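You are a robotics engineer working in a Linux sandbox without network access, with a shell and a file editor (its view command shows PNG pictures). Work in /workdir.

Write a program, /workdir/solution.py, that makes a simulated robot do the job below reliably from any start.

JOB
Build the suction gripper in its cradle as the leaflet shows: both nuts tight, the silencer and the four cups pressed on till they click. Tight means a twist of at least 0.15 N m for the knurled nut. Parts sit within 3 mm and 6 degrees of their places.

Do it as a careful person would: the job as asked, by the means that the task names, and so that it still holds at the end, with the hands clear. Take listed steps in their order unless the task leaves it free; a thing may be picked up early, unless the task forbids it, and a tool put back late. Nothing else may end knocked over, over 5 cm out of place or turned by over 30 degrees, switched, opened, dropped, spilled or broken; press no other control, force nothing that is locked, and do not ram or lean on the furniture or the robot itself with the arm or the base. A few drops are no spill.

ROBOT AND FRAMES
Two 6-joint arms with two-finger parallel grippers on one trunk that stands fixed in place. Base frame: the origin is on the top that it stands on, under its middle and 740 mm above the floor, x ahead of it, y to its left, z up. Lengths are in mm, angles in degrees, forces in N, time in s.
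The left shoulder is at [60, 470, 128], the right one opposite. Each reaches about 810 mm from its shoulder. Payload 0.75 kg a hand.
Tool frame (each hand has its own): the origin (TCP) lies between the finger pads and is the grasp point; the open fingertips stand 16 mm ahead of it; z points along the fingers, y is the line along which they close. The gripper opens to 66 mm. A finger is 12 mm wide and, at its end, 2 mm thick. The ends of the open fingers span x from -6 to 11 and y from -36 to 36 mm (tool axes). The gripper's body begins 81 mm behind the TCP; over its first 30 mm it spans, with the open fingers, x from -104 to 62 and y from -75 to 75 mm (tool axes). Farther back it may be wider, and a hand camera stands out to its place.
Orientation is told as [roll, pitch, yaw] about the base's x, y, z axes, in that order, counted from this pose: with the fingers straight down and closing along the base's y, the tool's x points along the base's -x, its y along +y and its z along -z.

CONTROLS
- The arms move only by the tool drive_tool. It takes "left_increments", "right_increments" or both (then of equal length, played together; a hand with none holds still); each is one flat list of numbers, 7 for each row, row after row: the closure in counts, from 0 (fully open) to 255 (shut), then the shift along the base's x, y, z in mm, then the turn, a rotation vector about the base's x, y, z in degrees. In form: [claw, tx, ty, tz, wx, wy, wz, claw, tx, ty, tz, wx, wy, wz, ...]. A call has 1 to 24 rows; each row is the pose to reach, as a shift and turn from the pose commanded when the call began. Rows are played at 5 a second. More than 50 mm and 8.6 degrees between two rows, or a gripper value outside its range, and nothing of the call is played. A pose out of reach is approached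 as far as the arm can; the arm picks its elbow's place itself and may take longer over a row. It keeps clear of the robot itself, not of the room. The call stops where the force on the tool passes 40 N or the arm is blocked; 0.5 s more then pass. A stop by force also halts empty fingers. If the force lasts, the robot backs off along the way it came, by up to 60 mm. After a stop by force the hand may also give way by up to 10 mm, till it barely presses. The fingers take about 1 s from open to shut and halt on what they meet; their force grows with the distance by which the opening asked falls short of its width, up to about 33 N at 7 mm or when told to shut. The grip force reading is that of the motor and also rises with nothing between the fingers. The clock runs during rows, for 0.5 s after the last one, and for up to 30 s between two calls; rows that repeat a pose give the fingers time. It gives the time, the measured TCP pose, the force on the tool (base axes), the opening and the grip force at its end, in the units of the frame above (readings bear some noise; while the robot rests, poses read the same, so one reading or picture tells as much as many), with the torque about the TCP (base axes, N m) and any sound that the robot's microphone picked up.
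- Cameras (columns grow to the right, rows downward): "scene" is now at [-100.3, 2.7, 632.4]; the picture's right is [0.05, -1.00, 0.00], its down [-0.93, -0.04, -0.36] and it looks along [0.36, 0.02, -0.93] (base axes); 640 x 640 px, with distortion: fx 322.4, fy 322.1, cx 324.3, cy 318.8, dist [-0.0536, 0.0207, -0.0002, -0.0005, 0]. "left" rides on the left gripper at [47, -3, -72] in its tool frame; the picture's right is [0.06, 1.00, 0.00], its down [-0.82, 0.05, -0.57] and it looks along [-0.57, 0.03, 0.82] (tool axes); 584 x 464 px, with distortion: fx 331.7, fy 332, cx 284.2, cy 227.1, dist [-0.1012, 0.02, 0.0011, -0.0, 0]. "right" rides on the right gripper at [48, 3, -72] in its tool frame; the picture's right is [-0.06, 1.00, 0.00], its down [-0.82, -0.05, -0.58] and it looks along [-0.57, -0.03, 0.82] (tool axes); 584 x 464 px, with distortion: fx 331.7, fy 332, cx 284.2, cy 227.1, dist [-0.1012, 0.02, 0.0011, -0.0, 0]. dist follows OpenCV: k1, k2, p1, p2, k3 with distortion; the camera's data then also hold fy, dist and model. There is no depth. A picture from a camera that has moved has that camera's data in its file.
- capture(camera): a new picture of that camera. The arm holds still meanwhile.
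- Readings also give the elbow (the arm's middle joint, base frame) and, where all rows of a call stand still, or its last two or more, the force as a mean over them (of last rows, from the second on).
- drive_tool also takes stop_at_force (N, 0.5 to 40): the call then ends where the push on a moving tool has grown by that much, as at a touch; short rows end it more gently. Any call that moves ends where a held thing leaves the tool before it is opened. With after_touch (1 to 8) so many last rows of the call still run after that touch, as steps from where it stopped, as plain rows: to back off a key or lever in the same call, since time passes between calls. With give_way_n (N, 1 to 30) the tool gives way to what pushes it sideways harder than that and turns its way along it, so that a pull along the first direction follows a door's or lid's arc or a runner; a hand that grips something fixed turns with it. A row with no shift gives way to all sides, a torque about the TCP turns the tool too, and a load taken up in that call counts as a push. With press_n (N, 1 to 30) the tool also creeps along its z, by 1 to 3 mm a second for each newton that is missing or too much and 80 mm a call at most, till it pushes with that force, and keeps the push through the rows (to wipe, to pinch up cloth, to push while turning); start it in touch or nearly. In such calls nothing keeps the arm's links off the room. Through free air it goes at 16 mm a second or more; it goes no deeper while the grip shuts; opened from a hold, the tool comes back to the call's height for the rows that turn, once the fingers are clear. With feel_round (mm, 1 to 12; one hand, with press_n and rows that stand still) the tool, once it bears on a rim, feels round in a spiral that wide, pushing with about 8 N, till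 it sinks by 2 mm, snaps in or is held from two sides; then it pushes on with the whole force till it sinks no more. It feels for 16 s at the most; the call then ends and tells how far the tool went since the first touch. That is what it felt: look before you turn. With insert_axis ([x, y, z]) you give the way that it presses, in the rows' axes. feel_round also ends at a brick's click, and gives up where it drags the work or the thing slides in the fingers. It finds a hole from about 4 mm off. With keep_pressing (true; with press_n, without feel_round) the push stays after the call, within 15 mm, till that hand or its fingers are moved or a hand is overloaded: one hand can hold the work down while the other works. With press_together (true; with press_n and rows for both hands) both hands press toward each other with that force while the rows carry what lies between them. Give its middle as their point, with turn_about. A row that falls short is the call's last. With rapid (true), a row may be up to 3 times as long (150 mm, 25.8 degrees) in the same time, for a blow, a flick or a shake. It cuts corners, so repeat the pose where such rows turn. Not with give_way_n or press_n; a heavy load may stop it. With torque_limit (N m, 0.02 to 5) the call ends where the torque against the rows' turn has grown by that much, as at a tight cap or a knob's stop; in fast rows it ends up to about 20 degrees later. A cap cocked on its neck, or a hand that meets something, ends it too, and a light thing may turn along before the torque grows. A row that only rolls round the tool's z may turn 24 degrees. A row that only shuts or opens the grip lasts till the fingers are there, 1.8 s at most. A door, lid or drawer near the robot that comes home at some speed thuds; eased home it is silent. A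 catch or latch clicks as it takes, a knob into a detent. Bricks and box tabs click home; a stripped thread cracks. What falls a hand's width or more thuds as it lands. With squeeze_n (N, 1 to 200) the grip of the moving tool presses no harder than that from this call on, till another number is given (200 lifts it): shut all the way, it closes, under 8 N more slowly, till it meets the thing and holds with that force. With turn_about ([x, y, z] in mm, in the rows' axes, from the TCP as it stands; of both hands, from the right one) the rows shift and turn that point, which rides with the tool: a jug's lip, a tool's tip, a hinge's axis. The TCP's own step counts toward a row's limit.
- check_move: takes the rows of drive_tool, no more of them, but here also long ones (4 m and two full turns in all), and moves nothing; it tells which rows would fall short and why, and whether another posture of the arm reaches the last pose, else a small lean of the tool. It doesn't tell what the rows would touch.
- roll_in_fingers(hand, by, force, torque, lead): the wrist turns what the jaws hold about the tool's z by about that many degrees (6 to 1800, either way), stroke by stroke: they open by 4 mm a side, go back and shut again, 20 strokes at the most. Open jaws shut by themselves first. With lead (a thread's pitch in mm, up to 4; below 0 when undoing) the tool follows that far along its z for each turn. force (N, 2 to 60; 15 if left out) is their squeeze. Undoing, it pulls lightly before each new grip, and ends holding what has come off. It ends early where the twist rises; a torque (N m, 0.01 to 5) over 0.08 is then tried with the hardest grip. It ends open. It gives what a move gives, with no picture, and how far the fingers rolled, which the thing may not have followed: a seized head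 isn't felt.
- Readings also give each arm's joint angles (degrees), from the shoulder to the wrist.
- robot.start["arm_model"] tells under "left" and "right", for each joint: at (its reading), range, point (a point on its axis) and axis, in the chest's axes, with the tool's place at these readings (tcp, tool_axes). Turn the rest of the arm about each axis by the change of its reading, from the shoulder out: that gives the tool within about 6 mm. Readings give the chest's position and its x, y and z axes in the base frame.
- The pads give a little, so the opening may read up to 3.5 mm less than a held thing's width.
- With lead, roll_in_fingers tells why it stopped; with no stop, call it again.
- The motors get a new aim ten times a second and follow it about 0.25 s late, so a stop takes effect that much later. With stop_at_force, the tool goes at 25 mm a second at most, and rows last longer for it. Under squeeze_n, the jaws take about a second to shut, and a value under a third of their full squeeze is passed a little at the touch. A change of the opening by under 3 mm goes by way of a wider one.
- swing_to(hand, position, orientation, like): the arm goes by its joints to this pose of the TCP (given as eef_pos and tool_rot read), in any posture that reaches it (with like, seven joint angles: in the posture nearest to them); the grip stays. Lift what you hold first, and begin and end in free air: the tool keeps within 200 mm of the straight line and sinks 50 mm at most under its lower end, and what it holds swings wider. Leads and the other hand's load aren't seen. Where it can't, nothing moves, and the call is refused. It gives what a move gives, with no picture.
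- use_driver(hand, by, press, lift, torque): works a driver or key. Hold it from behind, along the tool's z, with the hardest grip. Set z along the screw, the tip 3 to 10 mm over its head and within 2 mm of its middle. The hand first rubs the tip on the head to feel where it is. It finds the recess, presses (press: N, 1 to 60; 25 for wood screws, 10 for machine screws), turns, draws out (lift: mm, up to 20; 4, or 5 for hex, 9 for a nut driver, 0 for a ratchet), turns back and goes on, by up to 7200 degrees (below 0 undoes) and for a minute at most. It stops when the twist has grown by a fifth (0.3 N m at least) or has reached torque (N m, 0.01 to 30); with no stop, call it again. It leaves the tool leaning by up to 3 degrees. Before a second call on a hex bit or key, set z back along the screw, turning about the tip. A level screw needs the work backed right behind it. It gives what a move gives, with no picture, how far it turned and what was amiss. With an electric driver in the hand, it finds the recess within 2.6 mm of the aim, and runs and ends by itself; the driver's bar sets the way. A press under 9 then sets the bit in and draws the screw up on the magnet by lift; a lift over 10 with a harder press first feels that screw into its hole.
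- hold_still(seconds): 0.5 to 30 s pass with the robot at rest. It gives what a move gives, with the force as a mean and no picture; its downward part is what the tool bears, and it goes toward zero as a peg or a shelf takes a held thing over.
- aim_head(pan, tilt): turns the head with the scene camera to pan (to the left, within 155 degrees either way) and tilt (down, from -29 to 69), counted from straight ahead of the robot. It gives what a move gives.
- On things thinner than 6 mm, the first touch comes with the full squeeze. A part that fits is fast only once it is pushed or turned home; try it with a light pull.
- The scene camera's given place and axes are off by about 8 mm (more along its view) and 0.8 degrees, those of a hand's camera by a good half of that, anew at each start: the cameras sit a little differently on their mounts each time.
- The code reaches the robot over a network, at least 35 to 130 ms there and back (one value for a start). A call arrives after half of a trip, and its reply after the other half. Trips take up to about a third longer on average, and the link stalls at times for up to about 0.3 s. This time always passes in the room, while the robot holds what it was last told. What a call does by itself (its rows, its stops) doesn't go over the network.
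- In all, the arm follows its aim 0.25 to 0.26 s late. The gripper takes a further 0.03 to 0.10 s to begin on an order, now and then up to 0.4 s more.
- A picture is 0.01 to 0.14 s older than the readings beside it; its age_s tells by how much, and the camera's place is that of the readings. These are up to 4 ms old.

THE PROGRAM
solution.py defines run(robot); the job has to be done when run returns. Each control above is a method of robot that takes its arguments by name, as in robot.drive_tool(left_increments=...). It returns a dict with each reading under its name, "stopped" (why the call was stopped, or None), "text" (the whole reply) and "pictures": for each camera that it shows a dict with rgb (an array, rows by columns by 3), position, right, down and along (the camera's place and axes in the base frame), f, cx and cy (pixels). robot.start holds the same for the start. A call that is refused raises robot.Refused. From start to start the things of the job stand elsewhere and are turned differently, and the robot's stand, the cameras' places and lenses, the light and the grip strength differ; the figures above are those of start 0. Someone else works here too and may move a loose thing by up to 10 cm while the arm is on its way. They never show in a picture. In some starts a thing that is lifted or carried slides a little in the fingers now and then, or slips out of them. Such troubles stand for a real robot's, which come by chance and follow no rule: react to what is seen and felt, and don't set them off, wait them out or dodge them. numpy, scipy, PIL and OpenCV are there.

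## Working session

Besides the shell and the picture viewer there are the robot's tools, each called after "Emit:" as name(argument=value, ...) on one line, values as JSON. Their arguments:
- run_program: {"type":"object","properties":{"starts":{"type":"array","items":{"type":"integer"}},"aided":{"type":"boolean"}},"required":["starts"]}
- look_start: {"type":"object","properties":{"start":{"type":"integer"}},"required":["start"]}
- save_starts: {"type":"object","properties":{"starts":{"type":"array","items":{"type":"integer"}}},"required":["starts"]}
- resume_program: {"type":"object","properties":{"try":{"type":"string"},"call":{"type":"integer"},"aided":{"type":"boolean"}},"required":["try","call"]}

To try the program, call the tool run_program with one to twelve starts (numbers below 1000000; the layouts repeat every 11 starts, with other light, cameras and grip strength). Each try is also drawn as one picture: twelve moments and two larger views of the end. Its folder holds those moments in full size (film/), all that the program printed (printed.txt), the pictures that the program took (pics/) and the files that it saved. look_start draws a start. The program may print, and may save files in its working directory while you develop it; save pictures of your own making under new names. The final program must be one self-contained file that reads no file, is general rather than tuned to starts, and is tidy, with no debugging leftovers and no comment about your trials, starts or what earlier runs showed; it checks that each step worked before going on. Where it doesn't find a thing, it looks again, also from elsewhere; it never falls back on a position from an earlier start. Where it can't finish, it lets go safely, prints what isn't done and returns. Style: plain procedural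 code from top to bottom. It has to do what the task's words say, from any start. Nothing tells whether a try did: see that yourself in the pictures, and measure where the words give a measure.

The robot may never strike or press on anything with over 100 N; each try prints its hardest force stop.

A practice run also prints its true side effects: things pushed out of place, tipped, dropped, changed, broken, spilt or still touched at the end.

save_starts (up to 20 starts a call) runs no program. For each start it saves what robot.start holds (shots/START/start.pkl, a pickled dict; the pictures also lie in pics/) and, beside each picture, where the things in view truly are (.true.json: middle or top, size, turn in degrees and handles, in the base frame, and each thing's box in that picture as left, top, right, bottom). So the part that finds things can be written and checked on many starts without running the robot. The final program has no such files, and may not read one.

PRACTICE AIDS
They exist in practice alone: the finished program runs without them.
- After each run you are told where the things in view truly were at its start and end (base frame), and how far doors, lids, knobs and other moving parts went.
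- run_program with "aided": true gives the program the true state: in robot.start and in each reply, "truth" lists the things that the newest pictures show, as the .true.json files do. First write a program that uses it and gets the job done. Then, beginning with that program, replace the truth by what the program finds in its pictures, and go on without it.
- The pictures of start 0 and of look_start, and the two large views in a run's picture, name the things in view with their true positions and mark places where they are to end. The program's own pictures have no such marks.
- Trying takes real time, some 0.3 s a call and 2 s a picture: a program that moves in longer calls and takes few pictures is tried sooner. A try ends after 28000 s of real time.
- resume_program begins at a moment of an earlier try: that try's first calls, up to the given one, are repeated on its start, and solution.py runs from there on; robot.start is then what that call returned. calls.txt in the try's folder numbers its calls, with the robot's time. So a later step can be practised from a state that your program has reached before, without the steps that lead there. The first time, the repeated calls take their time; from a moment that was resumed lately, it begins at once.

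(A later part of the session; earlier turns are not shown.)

```bash
cd /workdir && ls && wc -l src/*.py && cat src/10_base.py src/20_shapes.py src/30_belief.py
```

```text
dev
pics
runs
shots
solution.py
src
start0
tmp
  109 src/10_base.py
  151 src/20_shapes.py
  150 src/30_belief.py
  161 src/40_scene.py
   49 src/45_survey.py
  167 src/50_look.py
  207 src/60_move.py
  361 src/70_task.py
 1355 total
"""Builds the suction gripper in its cradle, in the order of the leaflet.

The scene camera finds the parts roughly. The hand cameras then fit edge models of the parts, and one
Kalman filter learns from those fits both where the parts are and how the arms' readings are off.
Lengths are in mm, angles in degrees, poses are 4 x 4 matrices in the base frame.
"""
from itertools import combinations, product
from types import SimpleNamespace

import cv2
import numpy as np
from scipy import ndimage
from scipy.spatial import ConvexHull
from scipy.spatial.transform import Rotation

inverse = np.linalg.inv
norm = np.linalg.norm


class Trouble(Exception):
    """A step did not work out."""


# ---------------------------------------------------------------- geometry

FINGERS_DOWN = np.diag([-1.0, 1.0, -1.0])


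def turn(vector):
    return cv2.Rodrigues(np.radians(np.array(vector, float)))[0]


def pose(position=(0, 0, 0), axes=np.eye(3)):
    result = np.eye(4)
    result[:3, :3] = axes
    result[:3, 3] = position
    return result


def twist(six):
    return pose(six[:3], turn(six[3:]))


def level(x, y, z, yaw):
    return twist([x, y, z, 0, 0, yaw])


def hand_down(x, y, z, yaw):
    return level(x, y, z, yaw) @ pose(axes=FINGERS_DOWN)


def apply(frame, points):
    return np.asarray(points, float) @ frame[:3, :3].T + frame[:3, 3]


def difference(goal, start):
    """Shift and rotation vector, in the base's axes, that lead from start to goal."""
    rotation = Rotation.from_matrix(goal[:3, :3] @ start[:3, :3].T)
    return np.r_[goal[:3, 3] - start[:3, 3], rotation.as_rotvec(degrees=True)]


def heading(vector):
    return np.degrees(np.arctan2(vector[1], vector[0]))


def yaw_of(frame):
    return heading(frame[:, 1]) - 90


def tilt_of(frame):
    return np.degrees(np.arccos(np.clip(frame[2, 2], -1, 1)))


def wrap(angle, period=360):
    return (angle + period / 2) % period - period / 2


def steps(reach, step):
    count = int(reach / step)
    return np.arange(-count, count + 1) * step


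# ---------------------------------------------------------------- cameras

def camera_pose(picture):
    axes = np.column_stack([picture["right"], picture["down"], picture["along"]])
    return pose(picture["position"], Rotation.from_matrix(axes).as_matrix())


def project(picture, points):
    """Pixels of points that are given in the camera's frame."""
    depth = np.maximum(points[..., 2], 1.0)
    x, y = points[..., 0] / depth, points[..., 1] / depth
    k1, k2, p1, p2, k3 = picture.get("dist", np.zeros(5))
    r2 = np.minimum(x * x + y * y, 3.0)
    radial = 1 + r2 * (k1 + r2 * (k2 + r2 * k3))
    u = x * radial + 2 * p1 * x * y + p2 * (r2 + 2 * x * x)
    v = y * radial + p1 * (r2 + 2 * y * y) + 2 * p2 * x * y
    return np.stack([u * picture["f"] + picture["cx"], v * picture.get("fy", picture["f"]) + picture["cy"]], -1)


def sample(image, pixels, border=cv2.BORDER_REPLICATE):
    return cv2.remap(image, np.clip(pixels, -9999, 9999).astype(np.float32), None, cv2.INTER_LINEAR, borderMode=border)


def blur(image, sigma):
    return cv2.GaussianBlur(image.astype(np.float32), (0, 0), sigma)


# ---------------------------------------------------------------- shapes of the things

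# A shape is a set of convex solids, which hide what lies behind them, and a set of edge samples.
# An edge sample is a row: point (3), tangent (3), cue, and whether it counts only as part of the outline.
# The cue tells what the picture has more of on the tangent's left.
DARK, LIGHT, EITHER, BLUE, RED, BRASS = range(6)

# Round parts: (radius, height) from the foot up.
PROFILES = {
    "stem": [(6.5, 0), (7, 0.5), (7, 8.8), (7, 9), (5, 9), (5, 37), (4.2, 40), (3, 40), (3, 45), (2.3, 47)],
    "cup": [(8, 0), (8, 9.7), (11, 13.4), (7.7, 17.5), (12.5, 23.5), (12.5, 23.9)],
    "nut": [(7.5, 0), (7.5, 10.2), (11.8, 10.2), (11.8, 19.2), (11.1, 20)],
    "silencer": [(9, 0), (9, 6), (8, 6), (8, 28.7), (6.8, 30)],
}
CUES = {"stem": BRASS, "cup": RED, "nut": DARK, "silencer": EITHER}
BORES = [(x, y) for x in (-68, 68) for y in (-17.5, 17.5)]
STUDS = [(-30, 0), (30, 0)]
PLATE_HOLES = [(x, y, 5.55) for x, y in BORES] + [(x, y, 3.62) for x, y in STUDS] + [(0, 0, 6.26)]
BODY_UNDERSIDE, BODY_TOP, BORE_DEPTH, STUD_TOP, NIPPLE_TOP = 24.0, 40.0, 9.0, 52.5, 55.0
PLATE_THICKNESS = 6.0
CRADLE_BED, CRADLE_RIM = 36.0, 44.0
FINGERTIP = 16.0


def edge_rows(points, tangents, cue, outline):
    count = len(points)
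    return np.column_stack([points, np.broadcast_to(tangents, (count, 3)), np.full(count, cue), np.full(count, outline)])


def ring(x, y, z, radius, cue, outline=False, count=None):
    angles = np.linspace(0, 2 * np.pi, count or int(8 + 3 * radius), endpoint=False)
    c, s = np.cos(angles), np.sin(angles)
    return edge_rows(np.column_stack([x + radius * c, y + radius * s, z + 0 * c]), np.column_stack([-s, c, 0 * c]), cue, outline)


def line(start, end, cue, outline=False, spacing=4.0):
    span = np.subtract(end, start)
    count = max(1, round(norm(span) / spacing))
    return edge_rows(start + (np.arange(count)[:, None] + 0.5) / count * span, span / norm(span), cue, outline)


def rectangle(xs, ys, z, cue, outline=False):
    corners = [(xs[0], ys[0], z), (xs[1], ys[0], z), (xs[1], ys[1], z), (xs[0], ys[1], z)]
    return np.vstack([line(corners[i - 1], corners[i], cue, outline) for i in range(4)])


def solid(corners):
    corners = np.array(corners, float)
    centre = (corners.min(0) + corners.max(0)) / 2
    return SimpleNamespace(faces=np.unique(ConvexHull(corners).equations.round(5), axis=0), corners=corners,
                           centre=centre, radius=norm(corners - centre, axis=1).max())


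def block(xs, ys, zs):
    return solid(list(product(xs, ys, zs)))


def turned_solids(x, y, profile):
    return [solid(np.vstack([ring(x, y, z, radius, DARK, count=20)[:, :3] for radius, z in ends]))
            for ends in zip(profile, profile[1:]) if ends[1][1] - ends[0][1] > 0.1]


def make_shape(solids, edges, profile=(), cue=EITHER):
    return SimpleNamespace(solids=solids, edges=np.vstack(edges), profile=profile, cue=cue)


def turned_shape(kind):
    profile, cue = PROFILES[kind], CUES[kind]
    edges = [ring(0, 0, z, radius, cue, outline=True) for radius, z in profile]
    if kind == "nut":
        edges.append(ring(0, 0, 19.5, 3.3, DARK))
    if kind == "silencer":
        edges = [ring(0, 0, 6, 9, LIGHT), ring(0, 0, 29, 7.9, LIGHT)]
    return make_shape(turned_solids(0, 0, profile), edges, profile, cue)


def flanks(shape, eye):
    """The edge samples along which the sight from the eye grazes a round part."""
    found = []
    for (r0, z0), (r1, z1) in zip(shape.profile, shape.profile[1:]):
        cosine = (r0 + (r1 - r0) / max(z1 - z0, 1) * (eye[2] - z0)) / max(norm(eye[:2]), 1e-6)
        if z1 - z0 > 1.5 and abs(cosine) < 1:
            for angle in np.arctan2(eye[1], eye[0]) + np.arccos(cosine) * np.array([-1, 1]):
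                c, s = np.cos(angle), np.sin(angle)
                found.append(line((r0 * c, r0 * s, z0), (r1 * c, r1 * s, z1), shape.cue, True, 2.0))
    return found


def body_shape():
    solids = [block((-80, 80), (-27, 27), (BODY_UNDERSIDE, BODY_TOP))]
    solids += turned_solids(0, 0, [(30, 0), (30, BODY_UNDERSIDE)])
    solids += turned_solids(0, 0, [(5.6, BODY_TOP), (5.6, BODY_TOP + 6), (4, BODY_TOP + 6), (4, NIPPLE_TOP)])
    for x, y in STUDS:
        solids += turned_solids(x, y, [(3, BODY_TOP), (3, STUD_TOP)])
    edges = [rectangle((-79.75, 79.75), (-26.8, 26.8), BODY_TOP, BLUE)]
    return make_shape(solids, edges + [ring(x, y, BODY_TOP, 7.25, DARK) for x, y in BORES])


def plate_shape():
    edges = [rectangle((-79.75, 79.75), (-26.8, 26.8), PLATE_THICKNESS, EITHER)]
    edges += [ring(x, y, PLATE_THICKNESS, radius, DARK) for x, y, radius in PLATE_HOLES]
    return make_shape([block((-80, 80), (-27, 27), (0, PLATE_THICKNESS))], edges)


def cradle_shape():
    solids = [block((-99.4, 99.4), (-44.8, 44.8), (0, 7.3))]
    edges = [rectangle((-99.4, 99.4), (-44.8, 44.8), z, DARK, outline=True) for z in (0, 7.3)]
    for xs in ((58, 89.9), (-89.9, -58)):
        solids.append(block(xs, (-35.9, 35.9), (7.3, CRADLE_RIM)))
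        edges.append(rectangle(xs, (-35.9, 35.9), CRADLE_RIM, DARK, outline=True))
    return make_shape(solids, edges + [ring(x, y, 11.8, 4, LIGHT, count=12) for x in (-30, 30) for y in (-37.1, 37.1)])


def holder_shape():
    return make_shape([block((-89, 89), (-21, 21), (0, 14))], [rectangle((-89, 89), (-21, 21), 14, DARK)])


def finger_shape(opening):
    solids, edges = [], []
    for side in (-1, 1):
        def at(x, y, z):
            return x, side * (y + opening / 2), z

        solids.append(solid([at(x, y, FINGERTIP) for x in (-1, 8.8) for y in (0, 1.9)]
                            + [at(x, y, -55) for x in (-26.8, 22.9) for y in (7.1, 33.6)]))
        solids.append(solid([at(x, y, z) for x in (-20, 23) for y in (6, 60) for z in (-60, -33)]))
        for start, end in (((8, -0.07, 16), (1, -0.07, 16)), ((-2.52, 0.29, 12), (-21.32, 5.61, -40)),
                           ((14.9, 15.68, -15), (9.54, 3.57, 12))):
            edges.append(line(*(at(*start), at(*end))[::side], DARK, spacing=1.6))
    return make_shape(solids, edges)


SHAPES = {kind: turned_shape(kind) for kind in PROFILES}
SHAPES.update(body=body_shape(), plate=plate_shape(), cradle=cradle_shape(), holder=holder_shape())


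def crossed(solids, eye, points, margin=0.0, beyond=1.0):
    """Whether the sight from the eye to each point meets a solid; beyond > 1 carries it on past the point."""
    rays = points - eye
    met = np.zeros(len(points), bool)
    for body in solids:
        near = norm(np.cross(rays, body.centre - eye), axis=1) < (body.radius + 2) * norm(rays, axis=1)
        room = margin - body.faces[:, :3] @ eye - body.faces[:, 3]
        rate = rays[near] @ body.faces[:, :3].T
        rate[abs(rate) < 1e-9] = 1e-9
        enter = np.where(rate < 0, room / rate, 0).max(1, initial=0)
        leave = np.where(rate > 0, room / rate, beyond).min(1, initial=beyond)
        met[near] |= enter < leave
    return met


# ---------------------------------------------------------------- the arms' kinematics

JOINTS = [0, 1, 3, 4, 5, 6]


def chain(arm, joints):
    """The tool's pose at these joint angles, with a point on each joint's axis and that axis."""
    frame, points, axes = arm.chest, [], []
    for point, axis, angle in zip(arm.points, arm.axes, joints - arm.model_joints):
        points.append(apply(frame, point))
        axes.append(frame[:3, :3] @ axis)
        rotation = turn(axis * angle)
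        frame = frame @ pose(point - rotation @ point, rotation)
    return frame @ arm.model_tool, np.array(points), np.array(axes)


def forward(arm, joints):
    return chain(arm, joints)[0]


def jacobian(arm, joints, point=(0, 0, 0)):
    """Shift of a point of the tool, and the tool's turn, for a degree of each joint."""
    tool, points, axes = chain(arm, joints)
    return np.vstack([np.radians(np.cross(axes, apply(tool, point) - points)).T, axes.T])


def solve_joints(arm, goal, seed):
    joints = np.array(seed, float)
    for _ in range(40):
        error = difference(goal, forward(arm, joints))
        if abs(error).max() < 0.002:
            return joints
        change = np.linalg.lstsq(jacobian(arm, joints), error, rcond=1e-4)[0]
        joints += change * min(1, 20 / abs(change).max())
    raise Trouble("a pose is out of the arm's reach")


# ---------------------------------------------------------------- what is known, and how well

JOINT_DOUBT = [0.8, 0.8, 0.8, 2.5, 2.0, 2.5]
MOUNT_DOUBT = [3.0, 3.0, 4.0, 0.5, 0.5, 0.5]
SCENE_DOUBT = [7.0, 7.0, 12.0, 0.7, 0.7, 0.7]
READING_NOISE = [0.025, 0.03, 0.035, 0.05, 0.05, 0.06]


def add_unknowns(job, doubts):
    slot = np.arange(len(doubts)) + len(job.mean)
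    job.mean = np.r_[job.mean, np.zeros(len(doubts))]
    job.cov = np.pad(job.cov, (0, len(doubts)))
    add_doubt(job, slot, doubts)
    return slot


def add_doubt(job, slot, doubts):
    job.cov[slot, slot] += np.square(doubts)


def reset_unknowns(job, slot, doubts):
    job.mean[slot] = job.cov[slot, :] = job.cov[:, slot] = 0
    add_doubt(job, slot, doubts)


def where(job, thing, state=None):
    """The true pose of a thing, or of an arm's tool, as far as it is known."""
    state = job.mean if state is None else state
    if thing is None:
        return np.eye(4)
    if thing.kind == "arm":
        return forward(thing, thing.joints + state[thing.slot] + state[thing.noise_slot])
    return where(job, thing.carrier, state) @ thing.pivot @ twist(state[thing.slot]) @ thing.from_pivot


def eye_pose(job, arm, state=None):
    state = job.mean if state is None else state
    return where(job, arm, state) @ arm.mount @ twist(state[arm.mount_slot])


def believe(job, thing, at, doubts, carrier=None, pivot=None):
    """Take a thing to be at that pose from now on, riding on its carrier, with doubts in the pivot's axes."""
    pivot = at if pivot is None else pivot
    thing.carrier, thing.pivot, thing.from_pivot = carrier, inverse(where(job, carrier)) @ pivot, inverse(pivot) @ at
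    reset_unknowns(job, thing.slot, doubts)


def add_thing(job, kind, at, doubts):
    slot = job.spare_slots.pop() if job.spare_slots else add_unknowns(job, doubts)
    thing = SimpleNamespace(kind=kind, shape=SHAPES[kind], slot=slot, sunk=0.0, fitted=False)
    believe(job, thing, at, doubts)
    job.things.append(thing)
    return thing


def forget(job, thing):
    job.things = [other for other in job.things if other is not thing]
    job.spare_slots.append(thing.slot)


def unknowns_of(thing):
    if thing is None:
        return []
    if thing.kind == "arm":
        return [*thing.slot, *thing.noise_slot, *thing.mount_slot]
    return [*thing.slot, *unknowns_of(thing.carrier)]


def take_readings(job, reply):
    """Keep each arm's joint angles, as they best agree with both the pose and the angles read."""
    for arm in job.arms:
        turned = Rotation.from_euler("xyz", reply[f"{arm.side}_tool_rot"], degrees=True).as_matrix()
        read = pose(reply[f"{arm.side}_eef_pos"], turned @ FINGERS_DOWN)
        joints = np.array(reply[f"{arm.side}_joint angles"], float)[JOINTS]
        weights = 1 / np.array([0.15, 0.15, 0.15, 0.07, 0.07, 0.07] + [0.04] * 6)
        rows = np.vstack([jacobian(arm, joints), np.eye(6)]) * weights[:, None]
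        errors = np.r_[difference(read, forward(arm, joints)), np.zeros(6)] * weights
        joints += np.linalg.lstsq(rows, errors, rcond=None)[0]
        # The errors of the readings change a little with the posture.
        add_doubt(job, arm.slot, np.full(6, 0.007 * np.sqrt(max(abs(joints - arm.joints)[:3].max() - 1, 0))))
        arm.joints = joints
        arm.opening = reply[f"{arm.side}_width"]
        arm.force = np.array(reply[f"{arm.side}_wrist_force"])
        arm.twist = reply[f"{arm.side}_ft_torque"][2]


def make_arm(job, side):
    start = job.robot.start
    model = start["arm_model"][side]
    axes = np.array(model["axis"])[JOINTS]
    joints = np.array(model["at"])[JOINTS]
    arm = SimpleNamespace(
        kind="arm", side=side, chest=pose(np.round(start["chest position"])), points=np.array(model["point"])[JOINTS],
        axes=axes / norm(axes, axis=1)[:, None], limits=np.array(model["range"])[JOINTS], model_joints=joints,
        model_tool=pose(model["tcp"], Rotation.from_matrix(np.transpose(model["tool_axes"])).as_matrix()),
        joints=joints, aim=joints, claw=0.0, held=None, sunk=-np.inf, studied=False,
        slot=add_unknowns(job, JOINT_DOUBT), noise_slot=add_unknowns(job, READING_NOISE), mount_slot=add_unknowns(job, MOUNT_DOUBT))
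    arm.shoulder = apply(arm.chest, arm.points[1])
    arm.sign = np.sign(arm.shoulder[1])
    arm.roll_axis = arm.chest[:3, :3] @ arm.model_tool[:3, 2]
    arm.mount = inverse(forward(arm, joints)) @ camera_pose(start["pictures"][side])
    return arm


def make_job(robot):
    job = SimpleNamespace(robot=robot, mean=np.zeros(0), cov=np.zeros((0, 0)), spare_slots=[], things=[], places=[], misses=[],
                          heard="")
    job.arms = [make_arm(job, side) for side in ("left", "right")]
    job.scene_slot = add_unknowns(job, SCENE_DOUBT)
    take_readings(job, robot.start)
    return job
```

```bash
cd /workdir && cat src/40_scene.py src/45_survey.py src/50_look.py
```

```text
# ---------------------------------------------------------------- survey by the scene camera

CELL = 2.0
MAP_X, MAP_Y = np.meshgrid(np.arange(-220, 461, CELL), np.arange(-520, 521, CELL), indexing="ij")


def top_view(picture, height):
    """The picture redrawn as a map of the level at that height."""
    points = np.stack([MAP_X, MAP_Y, np.full_like(MAP_X, height)], -1)
    pixels = project(picture, apply(inverse(camera_pose(picture)), points))
    return sample(picture["rgb"].astype(np.float32), pixels, cv2.BORDER_CONSTANT) + 4


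def grown(mask, distance):
    return ndimage.distance_transform_edt(~mask) * CELL <= distance


def hull(mask):
    filled = np.zeros(mask.shape, np.uint8)
    if mask.any():
        cv2.fillConvexPoly(filled, cv2.convexHull(cv2.findNonZero(mask.astype(np.uint8))), 1)
    return filled > 0


def find_bench(picture):
    """The bench top's colour over the map, its extent, and the printed paper on it, whose drawings look like parts."""
    view = np.log(blur(top_view(picture, 0), 1.2))
    slope = norm(np.gradient(blur(view, 1.0), axis=(0, 1)), axis=(0, 3))
    middle = (abs(MAP_X - 110) < 190) & (abs(MAP_Y) < 350)
    x, y = (MAP_X - 110) / 300, MAP_Y / 300
    terms = np.stack([np.ones_like(x), x, y, x * x, x * y, y * y], -1)
    colour = np.median(view[middle & (slope < 0.02)], axis=0)
    for tolerance in (0.25, 0.2, 0.15, 0.15):
        off = view - colour
        plain = (abs(off.mean(-1)) < tolerance) & (np.ptp(off, axis=-1) < tolerance / 2) & (slope < 0.03) & middle
        colour = terms @ np.linalg.solve(terms[plain].T @ terms[plain] + np.diag([0, 0, 0, 100, 100, 100]),
                                         terms[plain].T @ view[plain])
    smooth = (abs(off.mean(-1)) < 0.4) & (np.ptp(off, axis=-1) < 0.12) & (slope < 0.025)
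    labels, count = ndimage.label(ndimage.binary_opening(smooth, iterations=3))
    bare = (labels > 0) & (np.bincount(labels[plain], minlength=count + 1)[labels] * CELL ** 2 > 9000)

    pale = (off.min(-1) > -0.12) & ~grown(bare, 5)
    sheets = ndimage.binary_fill_holes(~grown(~grown(pale, 20), 20) & ~bare)
    labels, count = ndimage.label(grown(~grown(~sheets, 48), 48))
    paper = np.zeros_like(bare)
    for label in range(1, count + 1):
        inner = ~grown(labels != label, 10)
        if (slope[inner] > 0.05).mean() > 0.15 and (inner[0].any() or inner[-1].any() or inner.sum() * CELL ** 2 > 40000):
            paper |= hull(grown(labels == label, 25) & sheets)
    return np.exp(colour), hull(bare), paper


def disc(radius, x=0.0, y=0.0):
    return lambda u, v: np.hypot(u - x, v - y) - radius


def oblong(half_length, half_width):
    return lambda u, v: np.maximum(abs(u) - half_length, abs(v) - half_width)


def mean_over(image, figure, band=(-999, 0), yaw=0.0):
    """At each cell, the image's mean in a band of distances from the edge of a figure laid there."""
    x, y = np.meshgrid(steps(126, CELL), steps(126, CELL), indexing="ij")
    c, s = np.cos(np.radians(yaw)), np.sin(np.radians(yaw))
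    distance = figure(c * x + s * y, c * y - s * x)
    kernel = ((distance > band[0]) & (distance <= band[1])).astype(np.float32)
    margin = int((126 - np.maximum(abs(x), abs(y))[kernel > 0].max()) / CELL)
    kernel = kernel[margin:len(kernel) - margin, margin:len(kernel) - margin]
    return cv2.filter2D(image.astype(np.float32), -1, kernel / kernel.sum())


def peaks(score_at, allowed, least, apart, yaws=(0.0,)):
    """The best places (x, y, yaw, score) of a score map that depends on the yaw, best first."""
    scores = np.array([score_at(yaw) for yaw in yaws])
    best = np.where(allowed, scores.max(0), -np.inf)
    found = []
    while best.max() > least and len(found) < 8:
        i, j = np.unravel_index(best.argmax(), best.shape)
        found.append((MAP_X[i, j], MAP_Y[i, j], yaws[scores[:, i, j].argmax()], best[i, j]))
        best[np.hypot(MAP_X - MAP_X[i, j], MAP_Y - MAP_Y[i, j]) < apart] = -np.inf
    return found


def covered_by(figure, places):
    mask = np.zeros(MAP_X.shape, bool)
    for x, y, yaw, _ in places:
        local = apply(inverse(level(x, y, 0, yaw)), np.stack([MAP_X, MAP_Y, 0 * MAP_X], -1))
        mask |= figure(local[..., 0], local[..., 1]) < 0
    return mask


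def closed(image, size):
    """The image without its dark spots of less than that size."""
    element = cv2.getStructuringElement(cv2.MORPH_ELLIPSE, (int(size / CELL),) * 2)
    return cv2.morphologyEx(image.astype(np.float32), cv2.MORPH_CLOSE, element)


def ramp(values, low, high):
    return np.clip((values - low) / (high - low), 0, 1)


def spots(image, inner, outer, full):
    """How clearly the image is higher on a ring about each cell than on a wider one, on all sides."""
    drops = []
    for angle in np.radians(np.arange(0, 360, 22.5)):
        near, far = (ndimage.shift(image, np.array([np.cos(angle), np.sin(angle)]) * radius / CELL, order=1)
                     for radius in (inner, outer))
        drops.append(np.clip((near - far) / full, -0.3, 1))
    return np.sort(drops, axis=0)[:10].mean(0)


def find_things(picture, shoulders):
    """For each kind of thing, the places (x, y, yaw, score) where the scene picture shows one."""
    colour, bench, paper = find_bench(picture)
    low, high = top_view(picture, 18) / colour, top_view(picture, 32) / colour
    free = grown(bench, 15) & ~paper & (abs(MAP_X - 120) < 270) & (abs(MAP_Y) < 410)
    free &= ~covered_by(disc(60), [(0, 0, 0, 0)]) & ~covered_by(disc(100), [(x, y, 0, 0) for x, y, _ in shoulders])
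    red, green, blue = np.moveaxis(high, -1, 0)
    blueness = ramp((blue - red) / (blue + red), 0.1, 0.25)
    redness = ramp((red - green) / (red + green), 0.15, 0.3)
    brass = ramp(np.minimum(red, green) - blue, 0.05, 0.2) * (1 - redness)
    shade = np.log(blur(low.max(-1), 0.7))
    dark = ramp(shade, -0.1, -0.5)
    dark_side = ramp(blur(shade, 4) - shade, -0.08, 0.08)
    yaws = np.arange(0, 180, 4.0)
    found = {}

    def stands_out(image, figure, inside=(-999, 0)):
        return lambda yaw: mean_over(image, figure, inside, yaw) - mean_over(image, figure, (2, 11), yaw)

    found["body"] = peaks(stands_out(blueness, oblong(81, 28)), free, 0.5, 100, yaws)[:1]
    cradle, black = oblong(97, 45), dark - 3 * (blueness + redness + brass)
    found["cradle"] = peaks(lambda yaw: stands_out(dark_side, cradle, (-10, -2))(yaw) + mean_over(black, cradle, yaw=yaw) - 1,
                            free, 0.25, 100, yaws)[:2]
    free &= ~covered_by(oblong(84, 32), found["body"]) & ~covered_by(cradle, found["cradle"][:1])

    filled = cv2.morphologyEx(low.mean(-1), cv2.MORPH_CLOSE, cv2.getStructuringElement(cv2.MORPH_ELLIPSE, (11, 11)))
    pits = ramp(1 - low.mean(-1) / filled, 0.05, 0.3)
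    metal = ramp(filled, 0.6, 0.8) * ramp(np.ptp(low, axis=-1) / filled, 0.35, 0.2)

    def holes(u, v):
        return np.min([disc(radius - 1, x, y)(u, v) for x, y, radius in PLATE_HOLES], axis=0)

    def face(u, v):
        return np.maximum(oblong(77, 24)(u, v), 5 - holes(u, v))

    found["plate"] = peaks(lambda yaw: mean_over(pits, holes, yaw=yaw) + mean_over(metal - pits, face, yaw=yaw) - 1,
                           free, 0.5, 100, np.arange(0, 180, 3.0))[:1]
    free &= ~covered_by(oblong(83, 30), found["plate"])

    found["cup"] = peaks(lambda _: spots(redness, 7, 20, 1), free, 0.45, 22)
    found["stem"] = peaks(lambda _: spots(blur(brass, 2), 2, 23, 0.6), free & ~covered_by(disc(17), found["cup"]), 0.25, 30)
    found["holder"] = peaks(stands_out(np.maximum(dark, np.maximum(redness, brass)), oblong(88, 22)),
                            free & ~covered_by(oblong(100, 50), found["body"]), 0.45, 60, yaws)[:2]
    free &= ~covered_by(disc(20), found["cup"] + found["stem"][:4]) & ~covered_by(disc(52), found["body"])
    found["nut"] = peaks(lambda _: spots(-shade, 8, 19, 0.45), free & ~covered_by(oblong(88, 20), found["holder"]), 0.45, 24)
    light = np.maximum(np.log(blur(high.min(-1), 0.7)), -0.08)
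    found["silencer"] = peaks(lambda _: spots(light, 4, 15, 0.3), free, 0.15, 24)
    return found, paper


# For each kind: how many there are, the height of its foot where it is laid out, and the height of the map it is found on.
STOCK = {"cradle": (1, 0, 18), "body": (1, 0, 32), "plate": (1, 16, 18), "holder": (2, 0, 18), "stem": (4, 6, 32),
         "cup": (4, 8, 32), "nut": (2, 0, 18), "silencer": (1, 0, 32)}


def add_sighting(job, picture, kind, x, y, yaw):
    """Add a thing that the scene picture shows. Its doubt is tied to that of the camera's place."""
    _, foot, height = STOCK[kind]
    ray = apply(inverse(camera_pose(picture)), [x, y, height])

    def spot(error):
        eye = camera_pose(picture) @ twist(error)
        direction = eye[:3, :3] @ ray
        return eye[:3, 3] + direction * (height - eye[2, 3]) / direction[2]

    error = job.mean[job.scene_slot]
    at = level(*spot(error)[:2], foot, yaw)
    lean = 0.6 if kind in ("stem", "cup") else 0.1
    thing = add_thing(job, kind, at, [3.5, 3.5, 0.15, lean, lean, 0 if kind in PROFILES else 2.5])
    slopes = np.eye(len(job.mean))
    slopes[np.ix_(thing.slot[:3], job.scene_slot)] = at[:3, :3].T @ np.transpose([spot(error + step) - spot(error) for step in np.eye(6)])
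    job.cov = slopes @ job.cov @ slopes.T
    thing.sunk = BORE_DEPTH - 0.25 if kind == "stem" else 0.0
    return thing


def survey(job, picture):
    """Replace what is known of the loose things by what the scene picture shows."""
    found, paper = find_things(picture, [arm.shoulder for arm in job.arms])
    for thing in job.things:
        if not thing.fitted and thing.carrier is None:
            forget(job, thing)
    for kind, (count, _, _) in STOCK.items():
        ranked = sorted(found[kind], key=lambda spot: sum(norm(miss - spot[:2]) < 25 for miss in job.misses))
        for x, y, yaw, _ in ranked[:count - sum(thing.kind == kind for thing in job.things)]:
            add_sighting(job, picture, kind, x, y, yaw)
    job.fixtures = fixture_points(job, paper)


def fixture_points(job, paper):
    """Points on the camera's post, on the arms' bases and on the leaflet, which slopes up from its near edge."""
    points = [ring(-0.16 * z, 0, z, 48 if z < 30 else 28, DARK, count=16)[:, :3] for z in range(0, 400, 20)]
    for arm in job.arms:
        points += [ring(*arm.shoulder[:2], z, 95 if z < 30 else 60, DARK, count=30)[:, :3] for z in range(10, 180, 20)]
    rise = np.minimum(1.4 * ndimage.distance_transform_edt(grown(paper, 10)) * CELL, 270)[::5, ::5]
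    points.append(np.stack([MAP_X[::5, ::5], MAP_Y[::5, ::5], rise], -1)[rise > 0])
    return np.vstack(points)


# ---------------------------------------------------------------- close looks by the hand cameras

# How a held part may have moved in the fingers: slid straight down, or slid and swung.
SLIDE_DOUBTS = [[0.2, 0.1, 5, 0.1, 0.5, 0], [3, 0.3, 5, 1, 8, 0]]


def take_view(job, arm):
    picture = job.robot.capture(camera=arm.side)["pictures"][arm.side]
    red, green, blue = cv2.split(blur(picture["rgb"], 0.7))
    light = (red + green + blue) / 3
    arm.shape = finger_shape(arm.opening)
    return SimpleNamespace(arm=arm, picture=picture, cues=[-light, light, light, blue - red, red - green, red - blue])


def to_pixels(job, view, thing, points, state):
    return project(view.picture, apply(inverse(eye_pose(job, view.arm, state)) @ where(job, thing, state), points))


def visible_edges(job, view, thing, state):
    """The thing's edge samples that the view should show, with their pixels and their normals in the picture."""
    at, eye = where(job, thing, state), eye_pose(job, view.arm, state)[:3, 3]
    local_eye, solids = apply(inverse(at), eye), [body for body in thing.shape.solids if body.centre[2] > thing.sunk]
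    edges = np.vstack([thing.shape.edges, *flanks(thing.shape, local_eye)])
    edges = edges[edges[:, 2] >= thing.sunk]
    points = edges[:, :3]
    leftward = np.cross(edges[:, 3:6], points - local_eye)
    leftward *= 0.3 / (norm(leftward, axis=1)[:, None] + 1e-9)
    left, right = (crossed(solids, local_eye, points + side * leftward, beyond=9) for side in (1, -1))
    outline = edges[:, 7] > 0
    edges[outline & right, 3:6] *= -1
    shown = ~outline | (left != right)
    if thing.kind != "arm":
        shown &= ~crossed(solids, local_eye, points, margin=-0.25)
    for other in job.things + [view.arm]:
        back = inverse(where(job, other, state))
        if other is not thing and (other is view.arm or norm(apply(back, at[:3, 3])) < 150):
            margin = 0.6 if other is view.arm or other.kind in PROFILES else -0.8
            shown &= ~crossed(other.shape.solids, apply(back, eye), apply(back @ at, points), margin)
    pixels = to_pixels(job, view, thing, points, state)
    along = to_pixels(job, view, thing, points + 0.05 * edges[:, 3:6], state) - pixels
    normals = along[:, ::-1] * [1, -1] / (norm(along, axis=1)[:, None] + 1e-12)
    shown &= ((pixels > 4) & (pixels < np.array(view.cues[0].shape[::-1]) - 5)).all(1)
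    return SimpleNamespace(thing=thing, points=points[shown], cues=edges[shown, 6].astype(int), pixels=pixels[shown],
                           normals=normals[shown])


def pixel_slopes(job, view, edges, state):
    """How the pixels of the edge samples move with each unknown."""
    slopes = np.zeros((*edges.pixels.shape, len(state)))
    for index in set(unknowns_of(view.arm) + unknowns_of(edges.thing)):
        nudged = state.copy()
        nudged[index] += 0.01
        slopes[..., index] = (to_pixels(job, view, edges.thing, edges.points, nudged) - edges.pixels) / 0.01
    return slopes


def nearest_edges(view, edges, reach):
    """For each sample, how far along its normal the picture has such an edge, and how clear that is."""
    offsets = steps(reach + 1, 0.5)
    spots_along = edges.pixels[:, None] + offsets[None, :, None] * edges.normals[:, None]
    sideways = (edges.normals[:, ::-1] * [1, -1])[:, None]
    rise = np.zeros((len(edges.cues), len(offsets) - 2))
    for cue in set(edges.cues):
        rows = edges.cues == cue
        values = sum(sample(view.cues[cue], spots_along[rows] + k * sideways[rows]) for k in (-1, 0, 1)) / 3
        change = values[:, 2:] - values[:, :-2]
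        rise[rows] = abs(change) if cue == EITHER else change
    crest = (rise[:, 1:-1] >= rise[:, :-2]) & (rise[:, 1:-1] > rise[:, 2:])
    merit = np.where(crest, np.minimum(rise[:, 1:-1], 25), 0) * np.exp(-0.5 * (offsets[2:-2] / reach) ** 2)
    best = merit.argmax(1)
    before, top, after = (rise[np.arange(len(best)), best + k] for k in range(3))
    between = np.clip(0.25 * (before - after) / np.minimum(before - 2 * top + after, -1e-6), -0.5, 0.5)
    return offsets[best + 2] + between, np.where(merit.max(1) > 0, ramp(top, 1.2, 7), 0)


def likely_states(job, view, thing, count=4):
    """Search the range of the doubts for the states in which the thing's edges best meet the picture's."""
    edges = visible_edges(job, view, thing, job.mean)
    if len(edges.cues) < 8:
        return []
    values, vectors = np.linalg.eigh(job.cov)
    root = vectors * np.sqrt(np.maximum(values, 0))
    motion = pixel_slopes(job, view, edges, job.mean) @ root
    _, sizes, modes = np.linalg.svd(np.einsum("nc,nck->nk", edges.normals, motion), full_matrices=False)
    sizes = sizes[:6] * np.sqrt(2 / len(edges.cues))
    if sizes[0] < 1:
        return [(job.mean, 4.0)]
    step = 2.0
    while np.prod(2 * np.floor(3.2 * sizes / step) + 1) > 30000:
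        step *= 1.1
    grid = np.array(list(product(*(steps(3.2, step / max(size, 1e-6)) for size in sizes))))
    grid = grid[norm(grid, axis=1) < 3.8]
    score = -0.004 * (grid ** 2).sum(1)
    chosen = np.unique(np.linspace(0, len(edges.cues) - 1, 110).astype(int))
    for cue in set(edges.cues[chosen]):
        rows = chosen[edges.cues[chosen] == cue]
        slope = np.stack(np.gradient(blur(view.cues[cue], step / 2))[::-1], -1)
        slope /= norm(slope, axis=-1, keepdims=True) + 6 / step
        shifts = np.einsum("nck,gk->gnc", motion[rows] @ modes[:6].T, grid, optimize=True)
        met = sample(slope, edges.pixels[rows] + shifts, cv2.BORDER_CONSTANT)
        across = (met * edges.normals[rows]).sum(-1)
        aslant = abs((met[..., ::-1] * edges.normals[rows] * [1, -1]).sum(-1))
        score += np.maximum((abs(across) if cue == EITHER else across) - aslant, 0).sum(1) / len(chosen)
    states = []
    while len(states) < count and np.isfinite(score).any():
        best = grid[score.argmax()]
        states.append((job.mean + root @ modes[:6].T @ best, 2 + 1.3 * step))
        score[norm((grid - best) * sizes, axis=1) < 2.5 * step] = -np.inf
    return states


def fit_edges(job, view, thing, state, reach):
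    """An iterated Kalman update by the thing's edges; gives the state, its covariance and the share of edges met."""
    cov, share = job.cov, 0.0
    for reach in [*np.geomspace(reach, 2.0, 5), 2.0]:
        edges = visible_edges(job, view, thing, state)
        if len(edges.cues) < 8:
            return job.mean, job.cov, 0.0
        offsets, clarity = nearest_edges(view, edges, reach)
        slopes = np.einsum("nc,nck->nk", edges.normals, pixel_slopes(job, view, edges, state))
        measured, misses = offsets + slopes @ (state - job.mean), offsets
        for tolerance in (reach, reach / 2, reach / 4):
            # Neighbouring samples err alike, so all of them count as a few; blur may also swell the whole outline.
            weights = clarity / (1 + (misses / tolerance) ** 2) * min(4, 200 / len(offsets))
            swelling = weights / (weights.sum() + 10)
            weighted = (slopes - swelling @ slopes).T * weights
            cov = np.linalg.solve(np.eye(len(state)) + job.cov @ weighted @ slopes, job.cov)
            state = job.mean + cov @ weighted @ measured
            misses = measured - slopes @ (state - job.mean)
            misses -= swelling @ misses
        share = np.sum(np.sqrt(clarity) * np.exp(-0.5 * (misses / 0.7) ** 2)) / max(len(misses), 20)
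    return state, (cov + cov.T) / 2, share


def best_fit(job, view, thing):
    best = (job.mean, job.cov, 0.0)
    for state, reach in likely_states(job, view, thing):
        best = max(best, fit_edges(job, view, thing, state, reach), key=lambda fit: fit[2])
        if best[2] > 0.8:
            break
    return best


def recognise(job, view, thing):
    """Look for the thing in the view. If it is there, learn from where it shows."""
    best, least = best_fit(job, view, thing), 0.55
    if thing is view.arm.held:
        known, least = job.cov, 0.4
        for doubts in SLIDE_DOUBTS:
            job.cov = known.copy()
            add_doubt(job, thing.slot, doubts)
            slid = best_fit(job, view, thing) if best[2] < 0.8 else best
            best = slid if slid[2] > best[2] + 0.1 else best
        job.cov = known
    if best[2] >= least:
        job.mean, job.cov = best[:2]
    return best[2] >= least


def look(job, arm, *things):
    """Take a picture with the arm's camera and tell, for each thing, whether it is about where it is believed to be."""
    view = take_view(job, arm)
    seen = [recognise(job, view, thing) for thing in things]
    reset_unknowns(job, arm.noise_slot, READING_NOISE)
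    return seen
```

```bash
cd /workdir && cat src/60_move.py
```

```text
# ---------------------------------------------------------------- moving the arms

LANDING_NOISE = np.array([0.07, 0.11, 0.13, 0.09, 0.13, 0.12])
FULL_OPENING, HAND_LENGTH, ARM_LENGTH = 66.0, 200.0, 596.0
HAND_BODY = [block((-32, 32), (-75, 75), (-200, -81)), block((-104, 0), (-28, 28), (-160, -65)),
             block((0, 62), (-18, 18), (-110, -57))]


def moves_to(arm, aims):
    return [difference(forward(arm, aim), forward(arm, arm.aim)) for aim in aims]


def rows_for(arm, moves):
    return {f"{arm.side}_increments": [float(value) for move in moves for value in (arm.claw, *move)]}


def drive(job, arm, moves, aim, **options):
    """One call that takes the joints' aim to a new one. Tells whether a limit on the torque ended it."""
    reply = job.robot.drive_tool(**rows_for(arm, moves), **options)
    take_readings(job, reply)
    job.heard += reply.get("heard") or ""
    arm.aim, arm.roll_axis = aim, turn(moves[-1][3:]) @ arm.roll_axis
    if reply["stopped"] or "out of reach" in reply["text"]:
        arm.aim, arm.roll_axis = arm.joints, forward(arm, arm.joints)[:3, 2]
        if "torque grew" not in str(reply["stopped"]):
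            raise Trouble(reply["stopped"] or "a pose is out of the arm's reach")
    return bool(reply["stopped"])


def play(job, arm, aims, **options):
    """Drive the arm through these aims for its joints, one a row."""
    for first in range(0, len(aims), 24):
        batch = aims[first:first + 24]
        drive(job, arm, moves_to(arm, batch), batch[-1], **options)


def relax(job, arm):
    """Take the push off whatever the hand bears on."""
    play(job, arm, np.linspace(arm.aim, arm.joints, 4)[1:])


def joints_for(job, arm, goal):
    """The joint readings at which the tool truly has that pose."""
    swing = easy_yaw(arm, goal)
    seed = [-arm.sign * swing, 10, 110, 0, 60, arm.sign * wrap(yaw_of(goal) - swing)]
    joints = solve_joints(arm, goal, seed) - job.mean[arm.slot]
    if (joints < arm.limits[:, 0] + 2).any() or (joints > arm.limits[:, 1] - 2).any():
        raise Trouble("a pose is out of the arm's reach")
    return joints


def straight_path(arm, start, target, pace):
    """Joint angles that ease the tool along a straight line, by at most pace mm a row."""
    ends = forward(arm, start)[:3, 3], forward(arm, target)[:3, 3]
    count = int(2 + 1.6 * max(norm(ends[1] - ends[0]) / pace, norm(jacobian(arm, start)[3:] @ (target - start)) / 7,
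                              abs(target - start).max() / 9))
    path = []
    for share in (1 - np.cos(np.linspace(0, np.pi, count + 1))) / 2:
        between = start + share * (target - start)
        path.append(solve_joints(arm, pose(ends[0] + share * (ends[1] - ends[0]), forward(arm, between)[:3, :3]), between))


def dead_band(arm, joints):
    """How far short of its aim friction halts each joint; the shoulder's grows with its load."""
    reach = norm(chain(arm, joints)[1][4, :2] - arm.shoulder[:2])
    return np.array([0.08, 0.15 + 0.0014 * reach, 0.25, 0.1, 0.1, 0.1])


def follow(job, arm, path, free=True):
    """Lead the joints along a path, each aim ahead by its dead band, and leave them unloaded at its end."""
    band = dead_band(arm, path[-1])
    leads = band * np.clip(np.diff(path, axis=0) / 0.002, -1, 1)
    aims = list(path[1:] + leads)
    play(job, arm, aims + aims[-1:] * 2 + [path[-1]])
    if free:
        # Where a joint has landed tells where its aim truly is.
        missed = arm.joints - path[-1]
        moved = abs(leads[-1]) > band / 2
        stuck = abs(arm.joints - path[0]) < 0.04
        arm.aim = arm.aim + moved * missed * np.clip(abs(missed) / (6 * LANDING_NOISE) + 0.7 * stuck, 0.35, 1)
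        arm.aim = np.clip(arm.aim, arm.joints - band, arm.joints + band)


def glide(job, arm, goal, pace=35.0, free=True):
    follow(job, arm, straight_path(arm, arm.joints, joints_for(job, arm, goal), pace), free)


def settle(job, arm, target, tolerance, point=(0, 0, FINGERTIP)):
    """Nudge single joints till a point of the tool is as near to where the target would put it as the tolerance asks."""
    for _ in range(14):
        slopes = jacobian(arm, arm.joints, point) / np.array(tolerance)[:, None]
        error = slopes @ (target - arm.joints)
        if abs(error).max() < 1:
            return
        plans = []
        for chosen in (list(chosen) for count in range(1, 7) for chosen in combinations(range(6), count)):
            change = np.zeros(6)
            change[chosen] = np.linalg.lstsq(slopes[:, chosen], error, rcond=None)[0]
            plans.append((2 * norm(error - slopes @ change) ** 2 + norm((slopes * LANDING_NOISE)[:, chosen]) ** 2, change))
        follow(job, arm, np.array([arm.joints, arm.joints + min(plans, key=lambda plan: plan[0])[1]]))


def roll_to(job, arm, yaw, **options):
    """Turn the upright hand about its own axis till its aim has that yaw, or as far as its joint allows."""
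    aim = arm.aim.copy()
    aim[5] = np.clip(aim[5] + arm.sign * (yaw - wrap(yaw_of(forward(arm, aim)))), *(arm.limits[5] + [8, -8]))
    angle = arm.sign * (arm.aim - aim)[5]
    moves = np.linspace(0, np.r_[0, 0, 0, angle * arm.roll_axis], int(3 + abs(angle) / 21))[1:]
    return drive(job, arm, moves, aim, **options)


def roll_freely(job, arm, yaw):
    """Roll the empty hand. It nods if the roll is not quite about its commanded axis, and that tells where this lies."""
    before = arm.joints
    roll_to(job, arm, yaw)
    change = arm.joints - before
    nod = complex(*np.linalg.solve(inverse(jacobian(arm, arm.joints))[3:5, 3:5], change[3:5]))
    swept = 1 - np.exp(-1j * np.radians(arm.sign * change[5]))
    skew = nod * np.conj(swept) / (abs(swept) ** 2 + 0.5)
    arm.roll_axis = turn([skew.real, skew.imag, 0]) @ arm.roll_axis
    arm.aim = np.clip(arm.aim, arm.joints - dead_band(arm, arm.joints), arm.joints + dead_band(arm, arm.joints))


def raised(at, height):
    return pose((0, 0, height)) @ at


def heights(job, thing):
    return apply(where(job, thing), np.vstack([body.corners for body in thing.shape.solids]))[:, 2]


def within_reach(arm, goal):
    """The pose drawn in toward the shoulder till the elbow need not be quite straight."""
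    wrist = apply(goal, (0, 0, -HAND_LENGTH)) - arm.shoulder
    excess = max(1 - np.sqrt(ARM_LENGTH ** 2 - wrist[2] ** 2) / norm(wrist[:2]), 0)
    return pose(-excess * wrist * [1, 1, 0]) @ goal


def route(job, arm, goal):
    """The stops on a way up, across and down to the goal, over all things and well round the camera's post."""
    here = where(job, arm)
    hanging = max(FINGERTIP, here[2, 3] - heights(job, arm.held).min()) if arm.held else FINGERTIP
    height = max(heights(job, thing).max() for thing in job.things if thing is not arm.held) + hanging + 20
    stops = [within_reach(arm, raised(at, max(height - at[2, 3], 0))) for at in (here, goal)]
    between = np.linspace(here[:2, 3], goal[:2, 3], 20)
    if norm(between[0] - between[-1]) > 90 and norm(between, axis=1).min() < 170 and between[:, 0].min() < 70:
        stops.insert(1, pose((130, 220 * arm.sign, height), min(here, goal, key=lambda at: at[0, 3])[:3, :3]))
    return [stop for stop in stops if min(abs(difference(stop, end)).max() for end in (here, goal)) > 8] + [goal]


def travel(job, arm, goal):
    for stop in route(job, arm, goal):
        glide(job, arm, stop)


def park(job, but=None):
    """Move the hands out of the way, and out of the scene camera's view of the work."""
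    for arm in job.arms:
        rest = hand_down(330, arm.shoulder[1], 220, 0)
        if arm is not but and norm(difference(rest, where(job, arm))) > 40:
            travel(job, arm, rest)


def claw_for(opening):
    return 255 * max(1 - opening / FULL_OPENING, 0)


def set_fingers(job, arm, opening, **options):
    arm.claw = claw_for(opening)
    play(job, arm, [arm.aim] * 3, **options)


def gap(solids, points):
    return min((points @ body.faces[:, :3].T + body.faces[:, 3]).max(1).min(initial=99) for body in solids)


def room_for_hand(job, tool, opening, ignored):
    """The gap between the hand at that pose and all else; the less well known fixtures count as nearer."""
    back, solids = inverse(tool), finger_shape(opening).solids + HAND_BODY
    gaps = [gap(solids, apply(back @ where(job, thing), thing.shape.edges[:, :3])) for thing in job.things
            if thing is not ignored and norm(where(job, thing)[:2, 3] - tool[:2, 3]) < 160]
    return min(gaps + [gap(solids, apply(back, job.fixtures)) / 3])


def can_reach(job, arm, goal):
    try:
        stops = [arm.joints] + [joints_for(job, arm, stop) for stop in route(job, arm, goal)]
        legs = [straight_path(arm, start, end, 100) for start, end in zip(stops, stops[1:])]
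        aims = [piece[-1] for leg in legs for piece in np.array_split(leg, min(len(leg), 5))]
        return "fall short" not in job.robot.check_move(**rows_for(arm, moves_to(arm, aims)))["text"]
    except (Trouble, job.robot.Refused):
        return False


def easy_yaw(arm, at):
    return heading(at[:2, 3] - arm.shoulder[:2])


def roomiest(job, arm, tools, opening, ignored):
    """Of these poses of the tool, the one in reach that best unites room for the hand with an easy wrist, if any."""
    def merit(tool):
        return min(room_for_hand(job, tool, opening, ignored), 7) - abs(wrap(yaw_of(tool) - easy_yaw(arm, tool))) / 40

    return next((tool for tool in sorted(tools, key=merit, reverse=True) if can_reach(job, arm, tool)), None)
```

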